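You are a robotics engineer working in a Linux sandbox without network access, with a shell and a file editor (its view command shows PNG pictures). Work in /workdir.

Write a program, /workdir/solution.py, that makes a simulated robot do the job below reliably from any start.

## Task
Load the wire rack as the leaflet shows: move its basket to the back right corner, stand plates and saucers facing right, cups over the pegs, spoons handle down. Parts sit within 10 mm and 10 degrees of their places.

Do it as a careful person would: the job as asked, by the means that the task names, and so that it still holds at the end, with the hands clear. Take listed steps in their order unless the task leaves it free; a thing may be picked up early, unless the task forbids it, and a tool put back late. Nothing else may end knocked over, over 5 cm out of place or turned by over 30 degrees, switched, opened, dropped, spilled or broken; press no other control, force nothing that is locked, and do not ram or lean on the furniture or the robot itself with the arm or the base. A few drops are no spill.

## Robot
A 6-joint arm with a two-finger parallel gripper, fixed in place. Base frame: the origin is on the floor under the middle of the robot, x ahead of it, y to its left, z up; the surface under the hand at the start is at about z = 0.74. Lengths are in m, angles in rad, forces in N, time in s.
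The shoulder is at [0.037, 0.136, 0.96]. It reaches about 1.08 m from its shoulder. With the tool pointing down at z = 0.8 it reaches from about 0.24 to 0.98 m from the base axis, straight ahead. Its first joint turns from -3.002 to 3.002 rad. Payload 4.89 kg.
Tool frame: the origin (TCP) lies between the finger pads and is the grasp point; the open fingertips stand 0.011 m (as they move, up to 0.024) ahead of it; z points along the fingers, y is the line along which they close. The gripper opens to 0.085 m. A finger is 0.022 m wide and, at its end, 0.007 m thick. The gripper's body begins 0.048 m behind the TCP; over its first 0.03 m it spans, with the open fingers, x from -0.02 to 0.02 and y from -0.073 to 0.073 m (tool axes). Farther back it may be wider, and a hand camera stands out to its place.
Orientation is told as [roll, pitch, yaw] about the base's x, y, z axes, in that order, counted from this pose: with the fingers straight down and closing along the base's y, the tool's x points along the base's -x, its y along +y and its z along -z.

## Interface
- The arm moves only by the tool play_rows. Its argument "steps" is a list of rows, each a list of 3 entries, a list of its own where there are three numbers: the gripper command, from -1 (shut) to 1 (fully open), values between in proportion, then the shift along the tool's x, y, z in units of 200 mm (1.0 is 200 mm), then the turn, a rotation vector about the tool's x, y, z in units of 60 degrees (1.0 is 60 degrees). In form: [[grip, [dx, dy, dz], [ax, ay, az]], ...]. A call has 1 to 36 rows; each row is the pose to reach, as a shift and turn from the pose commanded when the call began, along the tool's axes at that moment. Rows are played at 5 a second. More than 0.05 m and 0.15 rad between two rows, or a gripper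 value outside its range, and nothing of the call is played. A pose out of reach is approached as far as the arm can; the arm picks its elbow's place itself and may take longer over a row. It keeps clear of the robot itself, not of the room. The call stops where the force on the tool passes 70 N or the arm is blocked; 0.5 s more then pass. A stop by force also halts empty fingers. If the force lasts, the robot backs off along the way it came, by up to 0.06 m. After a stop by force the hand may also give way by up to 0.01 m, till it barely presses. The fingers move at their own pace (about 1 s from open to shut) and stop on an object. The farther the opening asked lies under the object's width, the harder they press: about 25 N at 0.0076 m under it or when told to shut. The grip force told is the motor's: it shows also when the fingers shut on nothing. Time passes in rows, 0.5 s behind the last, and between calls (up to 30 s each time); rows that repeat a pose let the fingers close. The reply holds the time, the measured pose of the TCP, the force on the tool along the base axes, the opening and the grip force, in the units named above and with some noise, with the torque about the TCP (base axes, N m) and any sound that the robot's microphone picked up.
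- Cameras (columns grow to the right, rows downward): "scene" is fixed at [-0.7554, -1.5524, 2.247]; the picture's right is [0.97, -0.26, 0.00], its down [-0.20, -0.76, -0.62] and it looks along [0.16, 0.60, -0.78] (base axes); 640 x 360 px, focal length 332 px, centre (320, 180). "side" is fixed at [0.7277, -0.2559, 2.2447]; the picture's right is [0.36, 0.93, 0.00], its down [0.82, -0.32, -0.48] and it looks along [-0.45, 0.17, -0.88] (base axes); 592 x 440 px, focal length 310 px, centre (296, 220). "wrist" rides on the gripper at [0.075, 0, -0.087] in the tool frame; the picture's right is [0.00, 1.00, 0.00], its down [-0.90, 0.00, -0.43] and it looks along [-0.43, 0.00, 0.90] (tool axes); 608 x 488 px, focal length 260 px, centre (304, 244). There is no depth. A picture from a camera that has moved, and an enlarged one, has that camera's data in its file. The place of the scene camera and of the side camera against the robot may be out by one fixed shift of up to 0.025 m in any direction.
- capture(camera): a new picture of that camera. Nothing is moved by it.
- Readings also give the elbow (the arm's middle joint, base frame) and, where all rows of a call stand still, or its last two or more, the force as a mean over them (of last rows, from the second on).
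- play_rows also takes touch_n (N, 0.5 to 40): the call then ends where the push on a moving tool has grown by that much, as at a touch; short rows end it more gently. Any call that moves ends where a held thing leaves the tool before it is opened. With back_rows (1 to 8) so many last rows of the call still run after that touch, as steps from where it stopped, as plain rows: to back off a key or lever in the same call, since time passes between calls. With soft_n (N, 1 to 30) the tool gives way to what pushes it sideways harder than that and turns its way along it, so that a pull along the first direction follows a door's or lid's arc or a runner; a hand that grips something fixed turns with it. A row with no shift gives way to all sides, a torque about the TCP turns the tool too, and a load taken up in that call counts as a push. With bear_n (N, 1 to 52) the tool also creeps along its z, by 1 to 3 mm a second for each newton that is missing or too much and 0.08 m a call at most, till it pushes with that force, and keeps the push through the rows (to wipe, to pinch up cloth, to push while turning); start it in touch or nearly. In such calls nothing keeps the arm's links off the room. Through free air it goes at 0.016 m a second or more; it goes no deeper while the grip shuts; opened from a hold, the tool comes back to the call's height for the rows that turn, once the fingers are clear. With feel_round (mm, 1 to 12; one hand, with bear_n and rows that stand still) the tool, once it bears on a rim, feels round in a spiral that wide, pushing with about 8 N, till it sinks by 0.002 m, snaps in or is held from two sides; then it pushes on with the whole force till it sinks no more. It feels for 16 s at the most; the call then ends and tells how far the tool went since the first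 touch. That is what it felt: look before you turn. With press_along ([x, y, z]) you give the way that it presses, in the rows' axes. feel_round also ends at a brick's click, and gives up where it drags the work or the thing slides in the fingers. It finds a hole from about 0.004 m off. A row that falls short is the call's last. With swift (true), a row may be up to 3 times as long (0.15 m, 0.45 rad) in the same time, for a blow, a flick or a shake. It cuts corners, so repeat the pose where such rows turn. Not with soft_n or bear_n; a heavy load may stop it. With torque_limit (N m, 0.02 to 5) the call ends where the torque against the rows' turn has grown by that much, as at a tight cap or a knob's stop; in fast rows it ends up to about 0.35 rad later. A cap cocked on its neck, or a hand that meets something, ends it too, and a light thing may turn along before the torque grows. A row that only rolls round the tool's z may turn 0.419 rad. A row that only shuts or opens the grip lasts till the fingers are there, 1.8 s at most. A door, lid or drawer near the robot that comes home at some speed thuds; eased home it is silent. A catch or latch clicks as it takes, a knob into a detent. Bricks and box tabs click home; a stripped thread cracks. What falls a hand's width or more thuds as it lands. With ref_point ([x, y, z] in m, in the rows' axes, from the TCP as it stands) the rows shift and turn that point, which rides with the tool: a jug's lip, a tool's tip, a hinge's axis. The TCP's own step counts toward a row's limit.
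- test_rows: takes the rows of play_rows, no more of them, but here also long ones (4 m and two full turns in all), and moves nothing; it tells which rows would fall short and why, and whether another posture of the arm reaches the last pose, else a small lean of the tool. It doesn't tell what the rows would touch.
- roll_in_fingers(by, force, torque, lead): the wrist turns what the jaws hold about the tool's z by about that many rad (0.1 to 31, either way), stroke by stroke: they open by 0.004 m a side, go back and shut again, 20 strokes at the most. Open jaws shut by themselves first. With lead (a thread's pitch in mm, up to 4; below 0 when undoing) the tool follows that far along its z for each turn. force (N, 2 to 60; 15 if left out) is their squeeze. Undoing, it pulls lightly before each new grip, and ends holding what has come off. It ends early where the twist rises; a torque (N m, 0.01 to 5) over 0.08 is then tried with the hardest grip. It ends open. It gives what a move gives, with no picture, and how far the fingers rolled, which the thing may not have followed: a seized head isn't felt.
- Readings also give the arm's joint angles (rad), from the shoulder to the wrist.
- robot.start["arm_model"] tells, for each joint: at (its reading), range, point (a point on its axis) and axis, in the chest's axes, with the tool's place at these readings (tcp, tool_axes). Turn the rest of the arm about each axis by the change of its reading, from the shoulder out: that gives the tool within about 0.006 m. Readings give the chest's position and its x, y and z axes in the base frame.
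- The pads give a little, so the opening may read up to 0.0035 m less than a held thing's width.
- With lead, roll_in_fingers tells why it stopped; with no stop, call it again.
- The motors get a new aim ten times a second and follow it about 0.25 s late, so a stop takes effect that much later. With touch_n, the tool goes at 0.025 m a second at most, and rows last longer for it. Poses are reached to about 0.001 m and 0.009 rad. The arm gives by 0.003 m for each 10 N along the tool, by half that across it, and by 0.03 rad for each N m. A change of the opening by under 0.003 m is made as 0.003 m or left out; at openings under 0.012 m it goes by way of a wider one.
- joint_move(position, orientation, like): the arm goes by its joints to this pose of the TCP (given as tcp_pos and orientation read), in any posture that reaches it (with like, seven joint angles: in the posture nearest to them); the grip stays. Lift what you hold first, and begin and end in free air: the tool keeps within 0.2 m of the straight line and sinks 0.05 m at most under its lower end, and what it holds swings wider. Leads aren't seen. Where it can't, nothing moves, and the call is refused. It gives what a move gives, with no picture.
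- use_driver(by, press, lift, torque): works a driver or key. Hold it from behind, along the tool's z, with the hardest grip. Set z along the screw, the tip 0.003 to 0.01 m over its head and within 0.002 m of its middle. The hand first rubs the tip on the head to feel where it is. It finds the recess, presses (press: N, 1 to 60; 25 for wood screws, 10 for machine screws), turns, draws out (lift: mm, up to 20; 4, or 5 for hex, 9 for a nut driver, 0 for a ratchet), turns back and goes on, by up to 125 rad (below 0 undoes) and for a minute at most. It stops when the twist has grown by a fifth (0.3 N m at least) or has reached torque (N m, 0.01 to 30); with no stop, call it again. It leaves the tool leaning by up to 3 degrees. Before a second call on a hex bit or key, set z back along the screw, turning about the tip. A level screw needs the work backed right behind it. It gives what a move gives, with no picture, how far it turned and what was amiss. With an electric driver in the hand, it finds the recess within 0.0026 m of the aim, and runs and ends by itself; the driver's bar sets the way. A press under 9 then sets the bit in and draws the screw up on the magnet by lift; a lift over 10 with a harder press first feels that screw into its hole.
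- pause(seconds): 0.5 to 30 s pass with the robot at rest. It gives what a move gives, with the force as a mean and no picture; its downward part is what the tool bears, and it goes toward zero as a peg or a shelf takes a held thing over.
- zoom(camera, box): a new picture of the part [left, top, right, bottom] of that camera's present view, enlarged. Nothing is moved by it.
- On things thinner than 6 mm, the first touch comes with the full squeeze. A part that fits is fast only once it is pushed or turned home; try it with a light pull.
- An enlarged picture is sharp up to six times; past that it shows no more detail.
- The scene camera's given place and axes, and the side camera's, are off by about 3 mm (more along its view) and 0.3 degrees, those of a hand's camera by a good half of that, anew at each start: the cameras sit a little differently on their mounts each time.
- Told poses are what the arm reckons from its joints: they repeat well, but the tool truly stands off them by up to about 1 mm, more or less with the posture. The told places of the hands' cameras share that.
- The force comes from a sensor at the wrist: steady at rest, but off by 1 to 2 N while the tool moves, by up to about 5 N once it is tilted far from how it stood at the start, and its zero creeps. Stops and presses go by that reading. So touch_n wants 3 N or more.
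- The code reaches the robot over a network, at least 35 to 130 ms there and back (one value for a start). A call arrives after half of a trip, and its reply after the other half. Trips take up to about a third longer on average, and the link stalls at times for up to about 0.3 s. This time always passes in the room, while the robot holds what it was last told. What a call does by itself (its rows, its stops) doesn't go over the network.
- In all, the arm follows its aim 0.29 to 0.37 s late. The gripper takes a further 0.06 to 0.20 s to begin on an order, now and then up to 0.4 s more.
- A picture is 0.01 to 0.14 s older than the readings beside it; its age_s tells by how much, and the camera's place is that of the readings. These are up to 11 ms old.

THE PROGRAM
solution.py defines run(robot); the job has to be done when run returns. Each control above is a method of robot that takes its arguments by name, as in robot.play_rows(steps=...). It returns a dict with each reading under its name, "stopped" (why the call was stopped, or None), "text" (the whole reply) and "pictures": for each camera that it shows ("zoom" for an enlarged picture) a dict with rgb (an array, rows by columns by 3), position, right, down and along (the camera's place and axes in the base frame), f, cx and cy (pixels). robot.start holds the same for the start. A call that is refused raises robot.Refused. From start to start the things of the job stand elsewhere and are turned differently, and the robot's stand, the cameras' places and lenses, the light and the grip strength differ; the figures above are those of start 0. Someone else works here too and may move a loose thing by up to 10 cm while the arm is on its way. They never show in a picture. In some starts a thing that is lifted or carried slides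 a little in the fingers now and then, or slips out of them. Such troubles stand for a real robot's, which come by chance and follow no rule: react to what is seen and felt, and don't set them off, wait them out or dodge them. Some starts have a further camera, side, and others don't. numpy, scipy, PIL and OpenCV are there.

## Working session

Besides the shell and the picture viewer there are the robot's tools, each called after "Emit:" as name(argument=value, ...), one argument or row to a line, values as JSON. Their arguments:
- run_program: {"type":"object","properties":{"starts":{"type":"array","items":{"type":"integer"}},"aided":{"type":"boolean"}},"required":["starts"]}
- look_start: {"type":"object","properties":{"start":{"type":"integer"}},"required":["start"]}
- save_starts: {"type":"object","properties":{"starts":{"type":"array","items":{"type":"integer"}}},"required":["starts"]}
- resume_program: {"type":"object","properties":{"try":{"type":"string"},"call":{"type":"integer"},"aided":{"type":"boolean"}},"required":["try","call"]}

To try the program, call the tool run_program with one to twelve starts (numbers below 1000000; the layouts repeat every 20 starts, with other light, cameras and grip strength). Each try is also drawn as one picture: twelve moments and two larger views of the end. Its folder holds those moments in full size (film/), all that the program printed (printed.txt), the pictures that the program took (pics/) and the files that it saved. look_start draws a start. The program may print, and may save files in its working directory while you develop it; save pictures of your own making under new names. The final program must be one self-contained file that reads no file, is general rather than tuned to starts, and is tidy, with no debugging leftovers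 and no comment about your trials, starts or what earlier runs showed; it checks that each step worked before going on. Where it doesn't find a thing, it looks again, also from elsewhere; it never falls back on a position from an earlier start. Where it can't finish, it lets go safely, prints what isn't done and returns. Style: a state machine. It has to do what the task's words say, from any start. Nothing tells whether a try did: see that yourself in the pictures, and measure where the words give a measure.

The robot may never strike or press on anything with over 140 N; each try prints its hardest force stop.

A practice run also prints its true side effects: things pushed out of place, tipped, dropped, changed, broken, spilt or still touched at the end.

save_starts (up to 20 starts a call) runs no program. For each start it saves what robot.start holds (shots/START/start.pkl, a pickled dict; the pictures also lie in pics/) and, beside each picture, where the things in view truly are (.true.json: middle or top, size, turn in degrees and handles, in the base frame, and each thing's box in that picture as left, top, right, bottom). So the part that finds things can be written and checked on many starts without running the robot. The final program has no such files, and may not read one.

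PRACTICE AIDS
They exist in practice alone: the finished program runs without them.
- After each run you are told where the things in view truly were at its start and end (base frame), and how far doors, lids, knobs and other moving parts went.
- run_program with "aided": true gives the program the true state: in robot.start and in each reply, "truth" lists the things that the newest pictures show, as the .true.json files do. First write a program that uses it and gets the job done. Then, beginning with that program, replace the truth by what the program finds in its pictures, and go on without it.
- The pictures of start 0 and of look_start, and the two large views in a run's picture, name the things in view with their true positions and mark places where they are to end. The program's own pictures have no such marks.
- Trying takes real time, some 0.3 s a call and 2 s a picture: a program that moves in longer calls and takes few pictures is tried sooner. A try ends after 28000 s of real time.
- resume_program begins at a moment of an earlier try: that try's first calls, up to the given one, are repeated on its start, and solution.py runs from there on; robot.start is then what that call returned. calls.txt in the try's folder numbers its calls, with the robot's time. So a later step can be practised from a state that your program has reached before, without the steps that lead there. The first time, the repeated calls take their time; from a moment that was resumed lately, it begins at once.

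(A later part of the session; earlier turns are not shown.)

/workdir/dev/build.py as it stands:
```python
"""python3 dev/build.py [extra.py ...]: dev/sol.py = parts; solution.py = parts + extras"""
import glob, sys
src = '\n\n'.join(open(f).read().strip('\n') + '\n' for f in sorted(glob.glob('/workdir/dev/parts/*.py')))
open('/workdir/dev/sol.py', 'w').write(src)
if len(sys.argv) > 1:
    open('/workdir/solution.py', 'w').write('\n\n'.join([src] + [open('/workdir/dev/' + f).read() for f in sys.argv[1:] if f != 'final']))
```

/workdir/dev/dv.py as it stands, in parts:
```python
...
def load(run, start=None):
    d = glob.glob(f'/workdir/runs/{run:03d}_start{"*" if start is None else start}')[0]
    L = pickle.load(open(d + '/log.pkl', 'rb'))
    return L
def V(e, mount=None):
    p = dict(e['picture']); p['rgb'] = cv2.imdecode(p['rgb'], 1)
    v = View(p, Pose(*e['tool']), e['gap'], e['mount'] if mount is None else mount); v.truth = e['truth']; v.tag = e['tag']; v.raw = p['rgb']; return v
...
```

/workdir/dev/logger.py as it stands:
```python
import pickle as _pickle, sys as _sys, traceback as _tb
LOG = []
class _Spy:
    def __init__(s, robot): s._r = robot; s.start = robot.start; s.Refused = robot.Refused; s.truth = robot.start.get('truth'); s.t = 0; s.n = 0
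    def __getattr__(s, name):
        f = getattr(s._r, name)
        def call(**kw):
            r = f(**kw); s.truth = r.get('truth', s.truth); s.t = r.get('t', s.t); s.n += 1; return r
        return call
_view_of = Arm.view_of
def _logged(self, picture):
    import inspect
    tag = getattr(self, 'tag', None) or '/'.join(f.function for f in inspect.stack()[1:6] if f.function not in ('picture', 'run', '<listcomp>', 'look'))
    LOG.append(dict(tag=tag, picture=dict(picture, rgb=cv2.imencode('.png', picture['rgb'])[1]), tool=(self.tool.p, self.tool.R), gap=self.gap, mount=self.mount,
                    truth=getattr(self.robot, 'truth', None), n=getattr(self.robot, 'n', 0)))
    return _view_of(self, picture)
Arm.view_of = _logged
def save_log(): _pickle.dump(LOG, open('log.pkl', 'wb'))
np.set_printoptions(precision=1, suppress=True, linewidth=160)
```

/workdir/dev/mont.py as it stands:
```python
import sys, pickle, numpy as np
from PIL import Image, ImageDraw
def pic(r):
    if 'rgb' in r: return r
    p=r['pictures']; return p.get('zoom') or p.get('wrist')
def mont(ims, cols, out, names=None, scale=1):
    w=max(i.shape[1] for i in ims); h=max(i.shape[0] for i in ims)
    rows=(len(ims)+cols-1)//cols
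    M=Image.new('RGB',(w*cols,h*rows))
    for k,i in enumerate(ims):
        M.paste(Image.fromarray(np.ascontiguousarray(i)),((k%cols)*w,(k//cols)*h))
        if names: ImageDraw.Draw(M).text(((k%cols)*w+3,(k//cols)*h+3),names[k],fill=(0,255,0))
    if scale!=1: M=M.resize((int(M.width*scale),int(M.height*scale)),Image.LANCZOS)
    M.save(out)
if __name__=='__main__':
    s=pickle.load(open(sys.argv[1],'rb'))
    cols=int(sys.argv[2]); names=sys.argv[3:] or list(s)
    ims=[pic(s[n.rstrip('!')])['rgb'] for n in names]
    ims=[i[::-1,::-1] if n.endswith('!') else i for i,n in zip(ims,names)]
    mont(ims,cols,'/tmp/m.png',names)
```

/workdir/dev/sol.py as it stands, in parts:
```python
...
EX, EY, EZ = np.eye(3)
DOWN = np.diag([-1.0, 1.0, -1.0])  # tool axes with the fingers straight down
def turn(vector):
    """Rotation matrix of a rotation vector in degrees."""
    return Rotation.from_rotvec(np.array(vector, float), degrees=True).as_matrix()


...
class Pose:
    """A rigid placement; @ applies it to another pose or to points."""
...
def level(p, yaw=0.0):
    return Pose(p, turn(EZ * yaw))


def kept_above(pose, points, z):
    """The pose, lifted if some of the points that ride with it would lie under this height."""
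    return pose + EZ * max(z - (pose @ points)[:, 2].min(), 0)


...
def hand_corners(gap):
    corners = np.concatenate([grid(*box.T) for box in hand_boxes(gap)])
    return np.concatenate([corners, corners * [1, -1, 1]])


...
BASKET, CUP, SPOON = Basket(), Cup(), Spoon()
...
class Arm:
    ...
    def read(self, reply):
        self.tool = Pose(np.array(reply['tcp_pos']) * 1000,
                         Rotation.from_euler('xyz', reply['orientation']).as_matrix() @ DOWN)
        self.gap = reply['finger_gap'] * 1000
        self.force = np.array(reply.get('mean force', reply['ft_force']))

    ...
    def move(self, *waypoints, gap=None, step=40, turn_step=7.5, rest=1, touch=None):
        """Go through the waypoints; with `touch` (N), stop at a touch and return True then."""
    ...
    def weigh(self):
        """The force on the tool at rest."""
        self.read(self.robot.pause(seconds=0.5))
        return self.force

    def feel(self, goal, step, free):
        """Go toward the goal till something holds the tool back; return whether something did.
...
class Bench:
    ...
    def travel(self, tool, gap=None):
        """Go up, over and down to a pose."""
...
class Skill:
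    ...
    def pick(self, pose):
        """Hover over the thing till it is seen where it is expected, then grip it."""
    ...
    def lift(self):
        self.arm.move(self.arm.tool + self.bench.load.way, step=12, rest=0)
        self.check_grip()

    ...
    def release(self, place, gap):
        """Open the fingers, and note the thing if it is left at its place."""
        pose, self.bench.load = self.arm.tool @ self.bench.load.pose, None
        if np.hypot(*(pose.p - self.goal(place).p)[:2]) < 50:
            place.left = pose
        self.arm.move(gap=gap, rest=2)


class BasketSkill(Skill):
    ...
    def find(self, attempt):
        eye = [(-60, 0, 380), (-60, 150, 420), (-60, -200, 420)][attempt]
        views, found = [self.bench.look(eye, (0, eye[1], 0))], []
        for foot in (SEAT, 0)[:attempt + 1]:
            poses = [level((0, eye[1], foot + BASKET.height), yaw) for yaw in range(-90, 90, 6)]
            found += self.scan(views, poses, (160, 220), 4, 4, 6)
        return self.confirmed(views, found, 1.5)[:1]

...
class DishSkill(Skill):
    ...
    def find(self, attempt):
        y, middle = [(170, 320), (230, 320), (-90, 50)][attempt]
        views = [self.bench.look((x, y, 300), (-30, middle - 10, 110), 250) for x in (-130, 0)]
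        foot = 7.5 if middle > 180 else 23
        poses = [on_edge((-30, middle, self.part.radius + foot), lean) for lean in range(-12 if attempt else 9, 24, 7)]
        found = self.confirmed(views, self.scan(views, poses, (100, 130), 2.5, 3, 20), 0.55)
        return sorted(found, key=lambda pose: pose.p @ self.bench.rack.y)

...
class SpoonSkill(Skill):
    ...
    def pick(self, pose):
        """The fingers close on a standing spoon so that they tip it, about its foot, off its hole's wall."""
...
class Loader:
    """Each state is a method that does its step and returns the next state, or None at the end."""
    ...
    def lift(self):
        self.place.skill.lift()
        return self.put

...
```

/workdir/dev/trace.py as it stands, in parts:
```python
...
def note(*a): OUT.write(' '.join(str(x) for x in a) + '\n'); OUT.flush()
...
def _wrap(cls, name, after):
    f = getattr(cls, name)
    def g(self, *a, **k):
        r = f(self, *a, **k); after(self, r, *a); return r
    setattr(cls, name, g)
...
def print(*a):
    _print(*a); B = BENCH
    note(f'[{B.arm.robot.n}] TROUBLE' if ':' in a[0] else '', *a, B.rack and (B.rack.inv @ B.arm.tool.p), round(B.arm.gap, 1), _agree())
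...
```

```bash
cd /workdir; cat > dev/mess.py <<'EOF'
import os as _os
_rng = np.random.default_rng(int.from_bytes(_os.urandom(4), 'little'))
_leaflet = leaflet
def leaflet(bench):
    return [p for p in _leaflet(bench) if not isinstance(p.skill, DishSkill)]
_ch = Loader.check_holder
def _mess(self):
    if not hasattr(self, 'messed'):
        self.messed = True
        B, arm, sk = self.bench, self.arm, self.place.skill
        U = _rng.uniform
        found = sk.find(0)
        kinds = ['near'] + list(_rng.permutation(['board', 'drop', 'table'])[:2])
        for pose, kind in zip(found, kinds):
            while True:
                x, y, z, yaw = dict(near=(U(-115, -80), U(-234, -218), 13, U(0, 25)), board=(U(30, 80), U(-370, -280), 9, U(-140, 140)),
                                    table=(U(-40, 60), U(-490, -470), -12, U(-30, 30)), drop=(U(-95, -70), (B.rack.inv @ pose.p)[1], 60, U(-25, 25)))[kind]
                if (level((x, y, z), yaw) @ SPOON.hull)[:, 1].max() < -194: break
            roll = 30 if kind == 'near' else 0
            def grasp(p):
                t = p @ Pose(EX * -10, turn(EX * roll) @ DOWN) @ Pose((0, 0, -20))
                return kept_above(t, hand_corners(18), B.rack.p[2] + 1)
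            sk.grasp = grasp
            try:
                sk.pick(pose); sk.lift()
                goal = B.rack @ level((x, y, z), yaw)
                if kind == 'drop': goal = goal @ Pose(R=turn(EX * U(-60, 60)))
                tool = goal @ B.load.pose.inv
                B.travel(tool + EZ * 25); arm.feel(tool, 5, arm.weigh())
            except Trouble as t: note('mess', t)
            sk.release(self.place, 18); arm.move(arm.tool - arm.tool.z * 25, step=10)
            del sk.grasp
            note('MESS', kind, np.round([x, y, z, yaw]))
    return _ch(self)
Loader.check_holder = _mess
_wrap(SpoonSkill, 'lay', lambda s, r, p: note('  laid'))
EOF
python3 dev/build.py logger.py trace.py mess.py; python3 -c "import solution"
```

```text
(no output)
```

Emit:
run_program(
  starts=[200,201,202,206],
  aided=true,
)

```text
start 200: the program ran to its end; ended at 910 s after 525 calls; force stops 0; side effects: wr spoon0 on the floor; picture: runs/028_start200/film.png
truly, at the start (base frame, m): slotted basket middle [0.53, 0.242, 0.844], turned -90.0 degrees; tea plate middle [0.558, 0.446, 0.845], turned -90.0 degrees; tea plate middle [0.558, 0.584, 0.845], turned -90.0 degrees; tea plate middle [0.558, 0.481, 0.845], turned -90.0 degrees; small saucer middle [0.558, 0.409, 0.835], turned -90.0 degrees; small saucer middle [0.558, 0.547, 0.835], turned -90.0 degrees; demitasse cup middle [0.618, -0.08, 0.792], turned -90.0 degrees; coffee spoon middle [0.502, -0.052, 0.773], turned 0.0 degrees; demitasse cup middle [0.618, -0.18, 0.792], turned -90.0 degrees; coffee spoon middle [0.502, -0.105, 0.773], turned 0.0 degrees; demitasse cup middle [0.706, -0.08, 0.792], turned -90.0 degrees; coffee spoon middle [0.502, -0.158, 0.773], turned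 0.0 degrees; demitasse cup middle [0.706, -0.18, 0.792], turned -90.0 degrees; coffee spoon middle [0.502, -0.211, 0.773], turned 0.0 degrees; small wire rack middle [0.585, 0.185, 0.814], turned -90.0 degrees; rack kit board middle [0.588, 0.185, 0.796], turned -90.0 degrees
truly, at the end (base frame, m): slotted basket middle [0.69, 0.1, 0.844], turned -90.0 degrees; tea plate middle [0.558, 0.446, 0.845], turned -90.0 degrees; tea plate middle [0.558, 0.584, 0.845], turned -90.0 degrees; tea plate middle [0.558, 0.481, 0.845], turned -90.0 degrees; small saucer middle [0.558, 0.409, 0.835], turned -90.0 degrees; small saucer middle [0.558, 0.547, 0.835], turned -90.0 degrees; demitasse cup middle [0.676, 0.313, 0.812], turned 180.0 degrees; coffee spoon middle [0.299, -0.146, 0.004], turned -176.0 degrees; demitasse cup middle [0.592, 0.057, 0.812], turned -30.0 degrees; coffee spoon middle [0.694, 0.127, 0.852], turned -1.0 degrees; demitasse cup middle [0.672, 0.222, 0.812], turned -134.0 degrees; coffee spoon middle [0.694, 0.166, 0.852], turned 1.0 degrees; demitasse cup middle [0.502, 0.058, 0.812], turned -43.0 degrees; coffee spoon middle [0.694, 0.032, 0.852], turned 0.0 degrees; small wire rack middle [0.585, 0.185, 0.814], turned -90.0 degrees; rack kit board middle [0.588, 0.185, 0.796], turned -90.0 degrees
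spoon 1: it slipped out of the fingers
spoon 3: none is to be seen
spoon 3: none is to be seen
spoon 3: none is to be seen
Not done: spoon 3

start 201: the program ran to its end; ended at 939 s after 548 calls; force stops 0; side effects: none; picture: runs/028_start201/film.png
truly, at the start (base frame, m): slotted basket middle [0.53, 0.142, 0.844], turned -90.0 degrees; tea plate middle [0.558, 0.346, 0.845], turned -90.0 degrees; tea plate middle [0.558, 0.484, 0.845], turned -90.0 degrees; tea plate middle [0.558, 0.381, 0.845], turned -90.0 degrees; small saucer middle [0.558, 0.309, 0.835], turned -90.0 degrees; small saucer middle [0.558, 0.447, 0.835], turned -90.0 degrees; small saucer middle [0.558, 0.412, 0.835], turned -90.0 degrees; demitasse cup middle [0.618, -0.18, 0.792], turned -90.0 degrees; coffee spoon middle [0.502, -0.152, 0.773], turned 0.0 degrees; demitasse cup middle [0.618, -0.28, 0.792], turned -90.0 degrees; coffee spoon middle [0.501, -0.205, 0.773], turned 0.0 degrees; demitasse cup middle [0.706, -0.18, 0.792], turned -90.0 degrees; coffee spoon middle [0.501, -0.258, 0.773], turned 0.0 degrees; demitasse cup middle [0.706, -0.28, 0.792], turned -90.0 degrees; coffee spoon middle [0.501, -0.311, 0.773], turned 0.0 degrees
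truly, at the end (base frame, m): slotted basket middle [0.69, 0.0, 0.844], turned -90.0 degrees; tea plate middle [0.558, 0.346, 0.845], turned -90.0 degrees; tea plate middle [0.558, 0.484, 0.845], turned -90.0 degrees; tea plate middle [0.558, 0.381, 0.845], turned -90.0 degrees; small saucer middle [0.558, 0.309, 0.835], turned -90.0 degrees; small saucer middle [0.558, 0.447, 0.835], turned -90.0 degrees; small saucer middle [0.558, 0.412, 0.835], turned -90.0 degrees; demitasse cup middle [0.674, 0.212, 0.812], turned 135.0 degrees; coffee spoon middle [0.694, 0.069, 0.852], turned 1.0 degrees; demitasse cup middle [0.593, -0.043, 0.812], turned -14.0 degrees; coffee spoon middle [0.694, -0.028, 0.852], turned 2.0 degrees; demitasse cup middle [0.673, 0.121, 0.812], turned -104.0 degrees; coffee spoon middle [0.695, -0.064, 0.852], turned 0.0 degrees; demitasse cup middle [0.502, -0.042, 0.812], turned -44.0 degrees; coffee spoon middle [0.694, 0.031, 0.852], turned 0.0 degrees; small wire rack middle [0.585, 0.085, 0.814], turned -90.0 degrees
cup 4: it is no longer where it was seen
The rack is loaded.

start 202: the program ran to its end; ended at 970 s after 594 calls; force stops 0; side effects: none; picture: runs/028_start202/film.png
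truly, at the start (base frame, m): slotted basket middle [0.63, 0.092, 0.844], turned -90.0 degrees; tea plate middle [0.658, 0.296, 0.845], turned -90.0 degrees; tea plate middle [0.658, 0.434, 0.845], turned -90.0 degrees; tea plate middle [0.658, 0.331, 0.845], turned -90.0 degrees; small saucer middle [0.658, 0.259, 0.835], turned -90.0 degrees; small saucer middle [0.658, 0.397, 0.835], turned -90.0 degrees; small saucer middle [0.658, 0.362, 0.835], turned -90.0 degrees; demitasse cup middle [0.718, -0.23, 0.792], turned -90.0 degrees; coffee spoon middle [0.602, -0.202, 0.773], turned 0.0 degrees; demitasse cup middle [0.718, -0.33, 0.792], turned -90.0 degrees; coffee spoon middle [0.601, -0.255, 0.773], turned 0.0 degrees; demitasse cup middle [0.806, -0.23, 0.792], turned -90.0 degrees; coffee spoon middle [0.601, -0.308, 0.773], turned 0.0 degrees; demitasse cup middle [0.806, -0.33, 0.792], turned -90.0 degrees; coffee spoon middle [0.601, -0.361, 0.773], turned 0.0 degrees; small wire rack middle [0.685, 0.035, 0.814], turned -90.0 degrees
truly, at the end (base frame, m): slotted basket middle [0.786, -0.049, 0.844], turned -90.0 degrees; tea plate middle [0.658, 0.296, 0.845], turned -90.0 degrees; tea plate middle [0.658, 0.434, 0.845], turned -90.0 degrees; tea plate middle [0.658, 0.33, 0.845], turned -90.0 degrees; small saucer middle [0.658, 0.259, 0.835], turned -90.0 degrees; small saucer middle [0.658, 0.397, 0.835], turned -90.0 degrees; small saucer middle [0.658, 0.362, 0.835], turned -90.0 degrees; demitasse cup middle [0.773, 0.161, 0.812], turned -151.0 degrees; coffee spoon middle [0.79, 0.018, 0.852], turned 0.0 degrees; demitasse cup middle [0.693, -0.091, 0.812], turned -179.0 degrees; coffee spoon middle [0.714, -0.456, 0.742], turned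 -20.0 degrees; demitasse cup middle [0.776, 0.069, 0.812], turned 74.0 degrees; coffee spoon middle [0.79, -0.115, 0.852], turned 0.0 degrees; demitasse cup middle [0.604, -0.09, 0.812], turned 136.0 degrees; coffee spoon middle [0.79, -0.02, 0.852], turned 23.0 degrees; small wire rack middle [0.685, 0.035, 0.814], turned -90.0 degrees
cup 1: it is no longer where it was seen
spoon 3: none is to be seen
spoon 3: none is to be seen
spoon 3: none is to be seen
Not done: spoon 3

start 206: the program ran to its end; ended at 1076 s after 658 calls; force stops 0; side effects: none; picture: runs/028_start206/film.png
truly, at the start (base frame, m): slotted basket middle [0.239, 0.44, 0.844], turned -45.0 degrees; tea plate middle [0.115, 0.604, 0.845], turned -45.0 degrees; tea plate middle [0.017, 0.701, 0.845], turned -45.0 degrees; tea plate middle [0.09, 0.628, 0.845], turned -45.0 degrees; small saucer middle [0.141, 0.577, 0.835], turned -45.0 degrees; small saucer middle [0.043, 0.675, 0.835], turned -45.0 degrees; demitasse cup middle [0.529, 0.274, 0.792], turned -45.0 degrees; coffee spoon middle [0.427, 0.212, 0.773], turned 45.0 degrees; demitasse cup middle [0.6, 0.204, 0.792], turned -45.0 degrees; coffee spoon middle [0.464, 0.174, 0.773], turned 45.0 degrees; demitasse cup middle [0.591, 0.337, 0.792], turned -45.0 degrees; coffee spoon middle [0.502, 0.137, 0.773], turned 45.0 degrees; demitasse cup middle [0.662, 0.266, 0.792], turned -45.0 degrees; coffee spoon middle [0.539, 0.099, 0.773], turned 45.0 degrees; small wire rack middle [0.318, 0.439, 0.814], turned -45.0 degrees; rack kit board middle [0.32, 0.441, 0.796], turned -45.0 degrees
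truly, at the end (base frame, m): slotted basket middle [0.451, 0.45, 0.844], turned -44.0 degrees; tea plate middle [0.115, 0.604, 0.845], turned -45.0 degrees; tea plate middle [0.017, 0.701, 0.845], turned -45.0 degrees; tea plate middle [0.09, 0.628, 0.845], turned -45.0 degrees; small saucer middle [0.141, 0.577, 0.835], turned -45.0 degrees; small saucer middle [0.043, 0.675, 0.835], turned -45.0 degrees; demitasse cup middle [0.291, 0.589, 0.812], turned 45.0 degrees; coffee spoon middle [0.408, 0.498, 0.852], turned 47.0 degrees; demitasse cup middle [0.413, 0.356, 0.812], turned -135.0 degrees; coffee spoon middle [0.475, 0.434, 0.852], turned 45.0 degrees; demitasse cup middle [0.355, 0.526, 0.812], turned -45.0 degrees; coffee spoon middle [0.501, 0.408, 0.852], turned 45.0 degrees; demitasse cup middle [0.35, 0.291, 0.812], turned 179.0 degrees; coffee spoon middle [0.434, 0.474, 0.852], turned 47.0 degrees; small wire rack middle [0.318, 0.439, 0.814], turned -45.0 degrees; rack kit board middle [0.32, 0.441, 0.796], turned -45.0 degrees
The rack is loaded.
```

```bash
cd /workdir; for s in 200 201 202 206; do echo "== $s"; grep -v "^      \[" runs/028_start$s/log.txt | sed -n '/cup 4 exam/,$p' | grep -v "^  rack\|basket exam\|touch\|felt\|cup . exam" | cut -c1-175; done
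```

```text
== 200
  [176] took 8.3 yaw0 [ -85.9 -235.9   10.5] y0 | T[ -85 -236   12] y0 t0 [0.96, 1.0, 0.99, 1.0, 1.0]
MESS near [ -94. -230.   13.    4.]
  [190] took 8.0 yaw-0 [ -86.  -289.6   11. ] y0 | T[ -86 -290   11] y0 t0 [1.0]
MESS board [  46. -335.    9.   25.]
  [204] took 8.0 yaw-0 [ -86.  -342.5   10.7] y0 | T[ -85 -342   11] y0 t0 [1.0]
MESS drop [ -72. -343.   60.  -15.]
[219] spoon 1 find 3 [ -93.9 -230.4   10.9] y4 | T[ -93 -230   11] y4 t0 [0.96, 0.99, 1.0, 0.39]
  [227] took 8.0 yaw4 [ -93.2 -230.1   10.9] y4 | T[ -93 -230   11] y4 t0 [1.0]
[230] TROUBLE spoon 1: it slipped out of the fingers [ -86.5 -281.   195.1] 0.0 []
[240] spoon 1 find 2 [ -56.9 -343.7    6.7] y-23 | T[ -57 -343    7] y-23 t0 [0.99, 1.0]
  [248] took 7.7 yaw-18 [ -57.6 -343.3    6.7] y-24 | T[ -56 -343    7] y-23 t0 [0.98]
[263] spoon 1 exam bad [109.5 -14.9  88.3] lean[11.  1.] f-178 | T[110 -14  89] y9 t79 [0.9, 0.91, 0.76, 0.9, 0.84, 0.89]
  [271] took 6.7 yaw-90 [103.1 -14.9  89.5] lean[6. 1.] f180 | T[103 -15  90] y18 t85 []
[290] spoon 1 exam GOOD [106.7 -17.9  89.9] lean[4. 0.] f1 | T[107 -17  90] y2 t95 [0.94, 0.95, 0.74, 0.94, 0.8, 0.95]
[298] spoon 4 find 1 [ -86.2 -395.4   10.9] y-0 | T[ -85 -395   11] y0 t0 [1.0]
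  [306] took 6.7 yaw-0 [ -86.6 -395.    10.9] y-0 | T[ -85 -394   11] y-1 t0 [0.95]
[321] spoon 4 exam bad [ 110.5 -152.6   86.3] lean[ 10. -13.] f-179 | T[ 110 -152   87] y-52 t79 [0.93, 0.59, 0.54, 0.59, 0.79, 0.89]
  [329] took 7.0 yaw-90 [ 103.9 -153.1   87.3] lean[  4. -14.] f-178 | T[ 104 -152   89] y-74 t86 []
[348] spoon 4 exam GOOD [ 106.2 -152.2   90.2] lean[ 5. -0.] f-0 | T[ 107 -151   90] y-1 t96 [0.97, 0.95, 0.89, 0.93, 0.79, 0.97]
[365] spoon 2 find 1 [  46.3 -336.    -1.6] y26 | T[  47 -335    2] y25 t2 [0.38, 0.4, 0.38, 0.38, 0.78, 0.67]
  [374] took 7.7 yaw25 [  44.2 -336.8   -1.9] y25 | T[  47 -336    2] y26 t2 [0.86]
  laid
[389] spoon 2 find 1 [ -83.4 -390.3   11.5] y0 | T[ -83 -390   11] y0 t0 [0.99]
  [397] took 6.7 yaw1 [ -83.8 -390.3   11.5] y0 | T[ -83 -390   11] y0 t0 [0.98]
[412] spoon 2 exam bad [109.8 -56.2  87.3] lean[ 10. -10.] f174 | T[109 -55  88] y-45 t78 [0.76, 0.85, 0.71, 0.63, 0.69, 0.86]
  [420] took 6.7 yaw-90 [103.6 -56.2  88.4] lean[  5. -11.] f-178 | T[104 -55  89] y-66 t85 []
[439] spoon 2 exam GOOD [106.2 -57.7  90. ] lean[ 5. -0.] f-1 | T[107 -57  90] y-1 t96 [0.93, 0.94, 0.68, 0.93, 0.64, 0.93]
[456] TROUBLE spoon 3: none is to be seen [  45.8 -375.6  293.1] 32.0 [0.44, 0.37, 0.28, 0.38, 0.39]
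[474] TROUBLE spoon 3: none is to be seen [  45.2 -375.4  293.3] 32.0 [0.33, 0.43, 0.37, 0.19]
[492] TROUBLE spoon 3: none is to be seen [  45.6 -374.9  293.3] 32.0 [0.38, 0.39, 0.39, 0.36]
[518] spoon 1 exam GOOD [106.5 -18.4  90.2] lean[ 4. -0.] f1 | T[107 -18  90] y1 t95 [0.94, 0.95, 0.95, 0.62, 0.77, 0.93]
[524] spoon 4 exam GOOD [ 106.  -152.5   90. ] lean[5. 0.] f-0 | T[ 107 -152   90] y0 t96 [0.96, 0.89, 0.94, 0.67, 0.81, 0.95]
[525] TROUBLE Not done: spoon 3 [ 71.4 -57.8 327.8] 32.0 []
== 201
  [184] took 8.5 yaw0 [ -86.4 -236.5   11. ] y0 | T[ -87 -237   12] y0 t0 [0.98, 0.99, 1.0, 0.98, 1.0]
MESS near [-107. -223.   13.    5.]
  [198] took 7.9 yaw-0 [ -86.9 -289.5   11.3] y0 | T[ -86 -290   11] y-1 t0 [1.0]
MESS board [  33. -368.    9.  -26.]
  [214] took 8.5 yaw1 [ -82.7 -342.    11.4] y0 | T[ -82 -343   11] y0 t0 [0.93, 0.93]
MESS drop [ -92. -342.   60.   -4.]
[229] spoon 1 find 3 [-107.7 -225.4    9.6] y7 | T[-107 -226   10] y7 t2 [0.96, 0.99, 0.94, 0.37, 0.31]
  [237] took 7.9 yaw7 [-108.2 -225.3    9.6] y7 | T[-107 -225   10] y7 t3 [1.0]
  laid
[254] spoon 1 find 3 [ -85.9 -269.4   11.6] y1 | T[ -86 -271   11] y1 t0 [0.99, 0.95, 0.99, 0.32]
  [262] took 6.8 yaw0 [ -85.8 -269.1   11.6] y1 | T[ -86 -270   11] y0 t0 [0.86]
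[277] spoon 1 exam bad [109.7 -18.5  88.1] lean[12.  0.] f-179 | T[109 -20  89] y3 t79 [0.86, 0.78, 0.58, 0.9, 0.8, 0.87]
  [285] took 6.8 yaw-90 [103.6 -18.5  89.4] lean[6. 0.] f180 | T[104 -21  90] y2 t84 []
[304] spoon 1 exam GOOD [105.9 -17.3  90.2] lean[ 5. -0.] f0 | T[106 -19  90] y1 t95 [0.89, 0.82, 0.89, 0.8, 0.78, 0.89]
[312] spoon 4 find 2 [-106.2 -336.1   10. ] y-10 | T[-106 -337   10] y-10 t2 [0.94, 1.0]
  [320] took 6.8 yaw-10 [-106.6 -335.8   10. ] y-10 | T[-106 -335   10] y-11 t2 [0.81]
[335] spoon 4 exam bad [ 109.4 -154.1   86.6] lean[ 11. -14.] f-178 | T[ 109 -155   87] y-52 t79 [0.92, 0.61, 0.63, 0.53, 0.75, 0.9]
  [343] took 6.8 yaw-90 [ 104.  -154.5   87.6] lean[  7. -14.] f-177 | T[ 104 -156   88] y-66 t84 []
[362] spoon 4 exam GOOD [ 106.  -149.9   89.9] lean[ 4. -0.] f-1 | T[ 106 -151   90] y-1 t94 [0.93, 0.73, 0.9, 0.92, 0.74, 0.92]
[370] spoon 2 find 1 [ -86.7 -395.4   11.3] y-0 | T[ -88 -396   11] y0 t0 [1.0]
  [378] took 6.5 yaw0 [ -87.  -395.6   11.3] y-0 | T[ -88 -395   11] y0 t1 [0.93]
[393] spoon 2 exam bad [109.2 -58.9  87.9] lean[12. -9.] f-180 | T[109 -60  88] y-38 t79 [0.78, 0.81, 0.66, 0.7, 0.67, 0.75]
  [401] took 6.8 yaw-90 [103.4 -59.3  89.1] lean[ 7. -9.] f-178 | T[104 -60  89] y-53 t84 []
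[420] spoon 2 exam GOOD [106.2 -55.5  90.2] lean[ 5. -0.] f-2 | T[106 -57  90] y-1 t95 [0.91, 0.82, 0.8, 0.57, 0.66, 0.92]
[437] spoon 3 find 1 [  36.  -363.2    3.4] y-31 | T[  36 -365    2] y-31 t2 [0.17, 0.29, 0.12, 0.52, 0.15, 0.14]
  [444] took 7.6 yaw-31 [  35.2 -363.     3.3] y-31 | T[  36 -365    2] y-31 t2 [1.0]
  laid
[462] spoon 3 find 1 [ -84.1 -389.2   11.2] y0 | T[ -84 -390   11] y0 t0 [0.99, 0.28]
  [470] took 6.8 yaw0 [ -84.7 -389.5   11.2] y0 | T[ -84 -390   11] y0 t0 [0.93]
[485] spoon 3 exam bad [ 109.  -114.7   87.4] lean[11. 11.] f179 | T[ 109 -116   88] y44 t79 [0.89, 0.71, 0.84, 0.89, 0.73, 0.88]
  [493] took 6.8 yaw-90 [ 103.4 -114.7   88.4] lean[ 6. 11.] f177 | T[ 104 -116   89] y58 t83 []
[510] spoon 3 exam GOOD [ 106.  -112.4   89.5] lean[6. 0.] f2 | T[ 106 -114   90] y2 t96 [0.92, 0.69, 0.92, 0.73, 0.69, 0.92]
[535] spoon 1 exam GOOD [106.  -16.4  90. ] lean[ 6. -0.] f0 | T[106 -17  90] y1 t96 [0.94, 0.79, 0.91, 0.92, 0.77, 0.94]
[541] spoon 4 exam GOOD [ 106.  -148.5   89.9] lean[ 5. -0.] f-0 | T[ 107 -150   90] y0 t94 [0.95, 0.77, 0.89, 0.77, 0.68, 0.93]
[547] spoon 2 exam GOOD [106.2 -53.9  90. ] lean[ 5. -0.] f-1 | T[106 -55  90] y0 t95 [0.95, 0.77, 0.82, 0.92, 0.69, 0.94]
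 The rack is loaded. [ 71.4  37.2 327.1] 32.0 []
== 202
mess the fingers do not hold it as they should
MESS near [ -84. -232.   13.   17.]
  [195] took 8.4 yaw0 [ -86.4 -289.3   11.5] y0 | T[ -85 -289   11] y0 t0 [0.99, 1.0, 1.0, 1.0, 0.98, 1.0]
MESS table [  27. -490.  -12.  -20.]
  [209] took 8.4 yaw0 [ -86.2 -342.3   11.6] y0 | T[ -85 -342   11] y0 t0 [1.0]
MESS drop [ -78. -342.   60.    6.]
[224] spoon 1 find 3 [ -86.3 -235.2   11.4] y-6 | T[ -86 -235   11] y-6 t0 [0.99, 1.0, 1.0]
  [232] took 6.7 yaw-2 [ -86.6 -235.4   11.4] y-6 | T[ -86 -235   12] y-6 t3 [0.86]
[247] spoon 1 exam bad [108.7 -21.3  87.3] lean[ 10. -12.] f-173 | T[108 -21  88] y-48 t81 [0.87, 0.52, 0.53, 0.52, 0.78, 0.89]
  [255] took 6.7 yaw-90 [102.5 -21.5  88.1] lean[  5. -12.] f-178 | T[101 -22  89] y-67 t85 []
[274] spoon 1 exam GOOD [104.3 -19.6  90. ] lean[5. 0.] f-1 | T[105 -20  90] y-2 t94 [0.92, 0.66, 0.93, 0.87, 0.76, 0.92]
[282] spoon 4 find 2 [ -79.8 -352.5   11. ] y-13 | T[ -79 -353   11] y-13 t0 [1.0, 1.0, 0.3]
  [290] took 6.7 yaw-13 [ -79.9 -352.8   11. ] y-13 | T[ -79 -352   11] y-13 t0 [0.98]
[305] spoon 4 exam bad [ 107.2 -152.2   86.8] lean[ 11. -14.] f-177 | T[ 108 -153   87] y-52 t79 [0.9, 0.59, 0.58, 0.57, 0.74, 0.79]
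  [313] took 6.7 yaw-89 [ 101.9 -152.8   87.7] lean[  7. -14.] f-177 | T[ 101 -153   88] y-66 t84 []
[332] spoon 4 exam GOOD [ 104.1 -149.6   90. ] lean[ 3. -0.] f-2 | T[ 104 -150   90] y-1 t93 [0.97, 0.95, 0.86, 0.97, 0.77, 0.97]
[340] spoon 2 find 1 [ -86.6 -395.9   11.1] y-0 | T[ -85 -396   11] y0 t0 [1.0]
  [348] took 6.7 yaw-0 [ -86.5 -396.1   11.1] y-0 | T[ -85 -397   11] y0 t0 [0.93]
[363] spoon 2 exam bad [103.8 -55.1  88. ] lean[12. 12.] f137 | T[105 -56  89] y55 t93 [0.89, 0.62, 0.65, 0.64, 0.66, 0.84]
  [371] took 6.7 yaw-101 [102.3 -53.4  88.1] lean[10. 13.] f166 | T[102 -55  89] y50 t83 []
[390] spoon 2 exam GOOD [102.5 -54.2  90.2] lean[3. 1.] f1 | T[104 -55  90] y26 t94 [0.95, 0.95, 0.95, 0.94, 0.63, 0.95]
[407] TROUBLE spoon 3: none is to be seen [  46.5 -374.8  293.4] 31.9 [0.4, 0.39, 0.3, 0.3, 0.25, 0.57]
[425] TROUBLE spoon 3: none is to be seen [  45.3 -375.3  292.6] 31.9 [0.36, 0.38, 0.27, 0.28, 0.17, 0.59]
[443] TROUBLE spoon 3: none is to be seen [  46.7 -375.8  292.8] 31.9 [0.4, 0.37, 0.34, 0.28, 0.59, 0.14]
[475] spoon 1 exam bad [100.2 -18.6  89.9] lean[12.  1.] f3 | T[101 -19  90] y4 t101 [0.91, 0.78, 0.88, 0.67, 0.78, 0.91]
  [483] took 7.1 yaw89 [ 94.8 -18.4  90.6] lean[7. 1.] f-0 | T[ 95 -19  90] y6 t96 []
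[502] spoon 1 exam GOOD [101.7 -16.4  90.2] lean[ 4. -0.] f-1 | T[102 -17  90] y0 t94 [0.92, 0.67, 0.91, 0.92, 0.78, 0.92]
[533] spoon 4 exam bad [  89.3 -149.3   88.7] lean[-8.  0.] f0 | T[  91 -150   89] y180 t81 [0.8, 0.88, 0.73, 0.7, 0.68, 0.88]
  [541] took 6.7 yaw90 [  95.6 -149.4   89.6] lean[-3.  0.] f0 | T[  97 -150   90] y180 t86 []
[562] spoon 4 exam GOOD [ 101.7 -149.2   90. ] lean[ 4. -0.] f-0 | T[ 103 -150   90] y0 t94 [0.96, 0.95, 0.89, 0.96, 0.77, 0.97]
[587] spoon 1 exam GOOD [102.8 -16.6  90. ] lean[ 4. -0.] f-1 | T[103 -17  90] y0 t94 [0.94, 0.8, 0.91, 0.64, 0.79, 0.94]
[593] spoon 2 exam GOOD [102.2 -54.3  90.1] lean[4. 1.] f1 | T[103 -55  90] y23 t93 [0.92, 0.87, 0.8, 0.59, 0.67, 0.92]
[594] TROUBLE Not done: spoon 3 [ 67.5  37.3 327.7] 31.9 []
== 206
  [176] took 8.4 yaw0 [ -86.1 -236.8   10.6] y0 | T[ -86 -237   11] y0 t0 [0.99, 1.0, 0.99, 0.99, 0.96]
MESS near [ -82. -230.   13.    1.]
  [192] took 8.0 yaw-0 [ -86.7 -289.8   10.8] y0 | T[ -87 -290   11] y0 t0 [1.0]
MESS board [  54. -335.    9.  -76.]
  [206] took 8.0 yaw1 [ -85.8 -342.9   10.3] y0 | T[ -86 -343   11] y0 t0 [1.0]
MESS drop [ -75. -343.   60.   20.]
[221] spoon 1 find 3 [ -82.4 -229.5   10.9] y1 | T[ -83 -230   11] y1 t0 [0.99, 1.0, 1.0, 0.35]
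  [229] took 8.0 yaw1 [ -82.5 -229.7   10.9] y0 | T[ -83 -230   11] y0 t0 [1.0]
  laid
[246] spoon 1 find 3 [ -85.4 -279.    11.3] y-0 | T[ -85 -280   11] y0 t0 [1.0, 1.0, 0.99]
  [254] took 6.8 yaw-0 [ -86.1 -278.9   11.3] y-0 | T[ -86 -279   11] y0 t0 [0.9]
[269] spoon 1 exam bad [108.2 -16.4  89. ] lean[11. -5.] f-179 | T[109 -17  89] y-23 t80 [0.87, 0.86, 0.6, 0.87, 0.78, 0.86]
  [277] took 6.8 yaw-89 [102.3 -16.5  90.1] lean[ 6. -5.] f-179 | T[102 -18  90] y-42 t84 []
[296] spoon 1 exam GOOD [104.9 -18.   89.9] lean[ 4. -0.] f-0 | T[105 -18  90] y-1 t94 [0.95, 0.92, 0.97, 0.68, 0.82, 0.96]
[304] spoon 4 find 2 [ -61.  -353.9    7. ] y-5 | T[ -61 -354    7] y-5 t0 [0.99, 1.0]
  [312] took 7.6 yaw-5 [ -61.3 -353.8    7. ] y-5 | T[ -61 -354    7] y-6 t0 [1.0]
[327] spoon 4 exam bad [ 108.3 -149.2   88.1] lean[11.  1.] f179 | T[ 107 -149   89] y1 t79 [0.86, 0.79, 0.68, 0.65, 0.76, 0.82]
  [335] took 6.8 yaw-90 [ 102.6 -148.9   89.2] lean[5. 1.] f180 | T[ 102 -149   90] y0 t84 []
[354] spoon 4 exam GOOD [ 105.8 -150.    90.1] lean[3. 0.] f1 | T[ 106 -150   90] y-1 t94 [0.89, 0.7, 0.87, 0.86, 0.73, 0.92]
[362] spoon 2 find 1 [ -86.  -395.3   10.8] y0 | T[ -86 -396   11] y0 t0 [0.99]
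  [370] took 6.8 yaw-0 [ -86.1 -395.2   10.8] y-0 | T[ -86 -395   11] y0 t0 [1.0]
[385] spoon 2 exam bad [107.5 -53.6  87.6] lean[11. 12.] f171 | T[108 -54  88] y49 t81 [0.86, 0.52, 0.56, 0.53, 0.71, 0.85]
  [393] took 6.8 yaw-91 [102.3 -53.1  88.5] lean[ 7. 13.] f177 | T[102 -54  89] y61 t83 []
[412] spoon 2 exam GOOD [103.7 -55.   90. ] lean[4. 0.] f1 | T[104 -55  90] y2 t94 [0.91, 0.91, 0.9, 0.88, 0.68, 0.89]
[429] spoon 3 find 1 [  54.5 -333.8    3.2] y-76 | T[  54 -335    2] y-76 t2 [0.17, 0.11, 0.8, 0.08, 0.12, 0.15]
  [436] took 7.6 yaw-76 [  54.3 -333.7    3.2] y-76 | T[  54 -335    2] y-76 t2 [1.0]
  laid
[454] spoon 3 find 1 [ -85.  -390.3   10.3] y0 | T[ -86 -390   11] y0 t0 [0.97]
  [462] took 6.8 yaw0 [ -85.6 -390.    10.3] y0 | T[ -86 -390   11] y0 t0 [1.0]
[477] spoon 3 exam bad [ 106.6 -114.5   87. ] lean[ 11. -12.] f-171 | T[ 107 -115   88] y-50 t81 [0.8, 0.78, 0.52, 0.5, 0.73, 0.76]
  [485] took 6.8 yaw-89 [ 101.7 -115.    88. ] lean[  7. -13.] f-177 | T[ 100 -115   89] y-61 t83 []
[504] spoon 3 exam GOOD [ 104.3 -112.9   89.9] lean[ 4. -0.] f0 | T[ 105 -114   90] y-1 t93 [0.96, 0.68, 0.9, 0.82, 0.69, 0.96]
[535] spoon 1 exam bad [101.4 -13.5  89. ] lean[8. 5.] f-36 | T[101 -14  90] y27 t94 [0.89, 0.92, 0.9, 0.66, 0.8, 0.89]
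  [543] took 7.2 yaw80 [ 96.5 -13.4  89.4] lean[5. 6.] f-11 | T[ 96 -15  90] y52 t94 []
[562] spoon 1 exam GOOD [102.4 -20.9  90.1] lean[4. 0.] f2 | T[103 -21  90] y2 t94 [0.91, 0.86, 0.89, 0.55, 0.8, 0.84]
[593] spoon 4 exam bad [ 102.9 -156.3   89.4] lean[10. -6.] f18 | T[ 104 -156   90] y-28 t98 [0.89, 0.8, 0.49, 0.55, 0.71, 0.88]
  [601] took 7.2 yaw90 [  97.5 -155.9   90.1] lean[ 6. -6.] f1 | T[  98 -156   90] y-48 t96 []
[620] spoon 4 exam GOOD [ 104.7 -150.1   89.9] lean[ 5. -0.] f1 | T[ 105 -151   90] y0 t95 [0.91, 0.92, 0.86, 0.7, 0.72, 0.91]
[645] spoon 1 exam GOOD [102.6 -20.6  89.9] lean[4. 0.] f2 | T[103 -21  90] y2 t94 [0.86, 0.89, 0.88, 0.92, 0.77, 0.89]
[651] spoon 2 exam GOOD [102.5 -56.   90.3] lean[4. 0.] f2 | T[104 -56  90] y2 t94 [0.83, 0.68, 0.67, 0.78, 0.72, 0.85]
[657] spoon 3 exam GOOD [ 103.7 -112.7   90. ] lean[ 4. -0.] f0 | T[ 105 -114   90] y0 t93 [0.86, 0.81, 0.63, 0.8, 0.69, 0.87]
 The rack is loaded. [ 68.8 -20.8 327.7] 31.9 []
```

```bash
cd /workdir; cat > /tmp/a.py <<'EOF'
exec(open('/workdir/dev/dv.py').read())
L = load(28,202)
sel=[e for e in L if 391<e['n']<=407 and 'find' in e['tag']]
print([(e['n'],e['tag']) for e in sel])
ims=[V(e).raw for e in sel]
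cv2.imwrite('/tmp/m.png', np.vstack([np.hstack(ims[0::2]),np.hstack(ims[1::2])])[...,::-1])
EOF
python3 /tmp/a.py; cat /tmp/sf.py
```

```text
[(395, '_vo2/find/find'), (398, '_vo2/find/find'), (401, '_vo2/find/find'), (403, '_vo2/find/find'), (405, '_vo2/find/find'), (407, '_vo2/find/find')]
exec(open('/workdir/dev/dv.py').read())
import sol
cases=[]
L=load(22,16); es={e['n']:e for e in L if 'find' in e['tag']}
cases+= [('22',[es[181],es[183]],1),('22',[es[192],es[194]],1)]
for run,st,k in ((23,16,6),(24,27,5),(24,46,4),(24,34,4),(24,41,4)):
    L=load(run,st); es=[e for e in L if e.get('place','') and 'spoon' in e['place'] and 'find' in e['tag']]
    cases+=[(f'{run}_{st}',es[2*i:2*i+2],int(i==0)) for i in range(k)]
class B: pass
_fit=sol.fit; AG=[]
def f2(*a,**k):
    r=_fit(*a,**k); AG.append(round(float(r[1]),2)); return r
sol.fit=f2
for name,es,att in cases:
    views=[V(e) for e in es]; rack=Pose(*es[-1]['rack']); t=time.time()
    tr=[(rack.inv@s['c']).round().astype(int).tolist() for s in true(es[-1]['truth'],'coffee') if (rack.inv@s['c'])[2]<30]
    b=B(); b.rack=rack; b.arm=None; it=iter(views); b.look=lambda *a: next(it); AG.clear()
    r=SpoonSkill(b,SPOON).find(att)
    print(name,es[0]['n'],tr,round(time.time()-t,1)); print('     ',[(*(rack.inv@(p@(0,0,-2.4))).round().astype(int).tolist(),round(heading((rack.inv@p).x)),round(float(np.degrees(p.x[2])),1)) for p in r],AG)
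```

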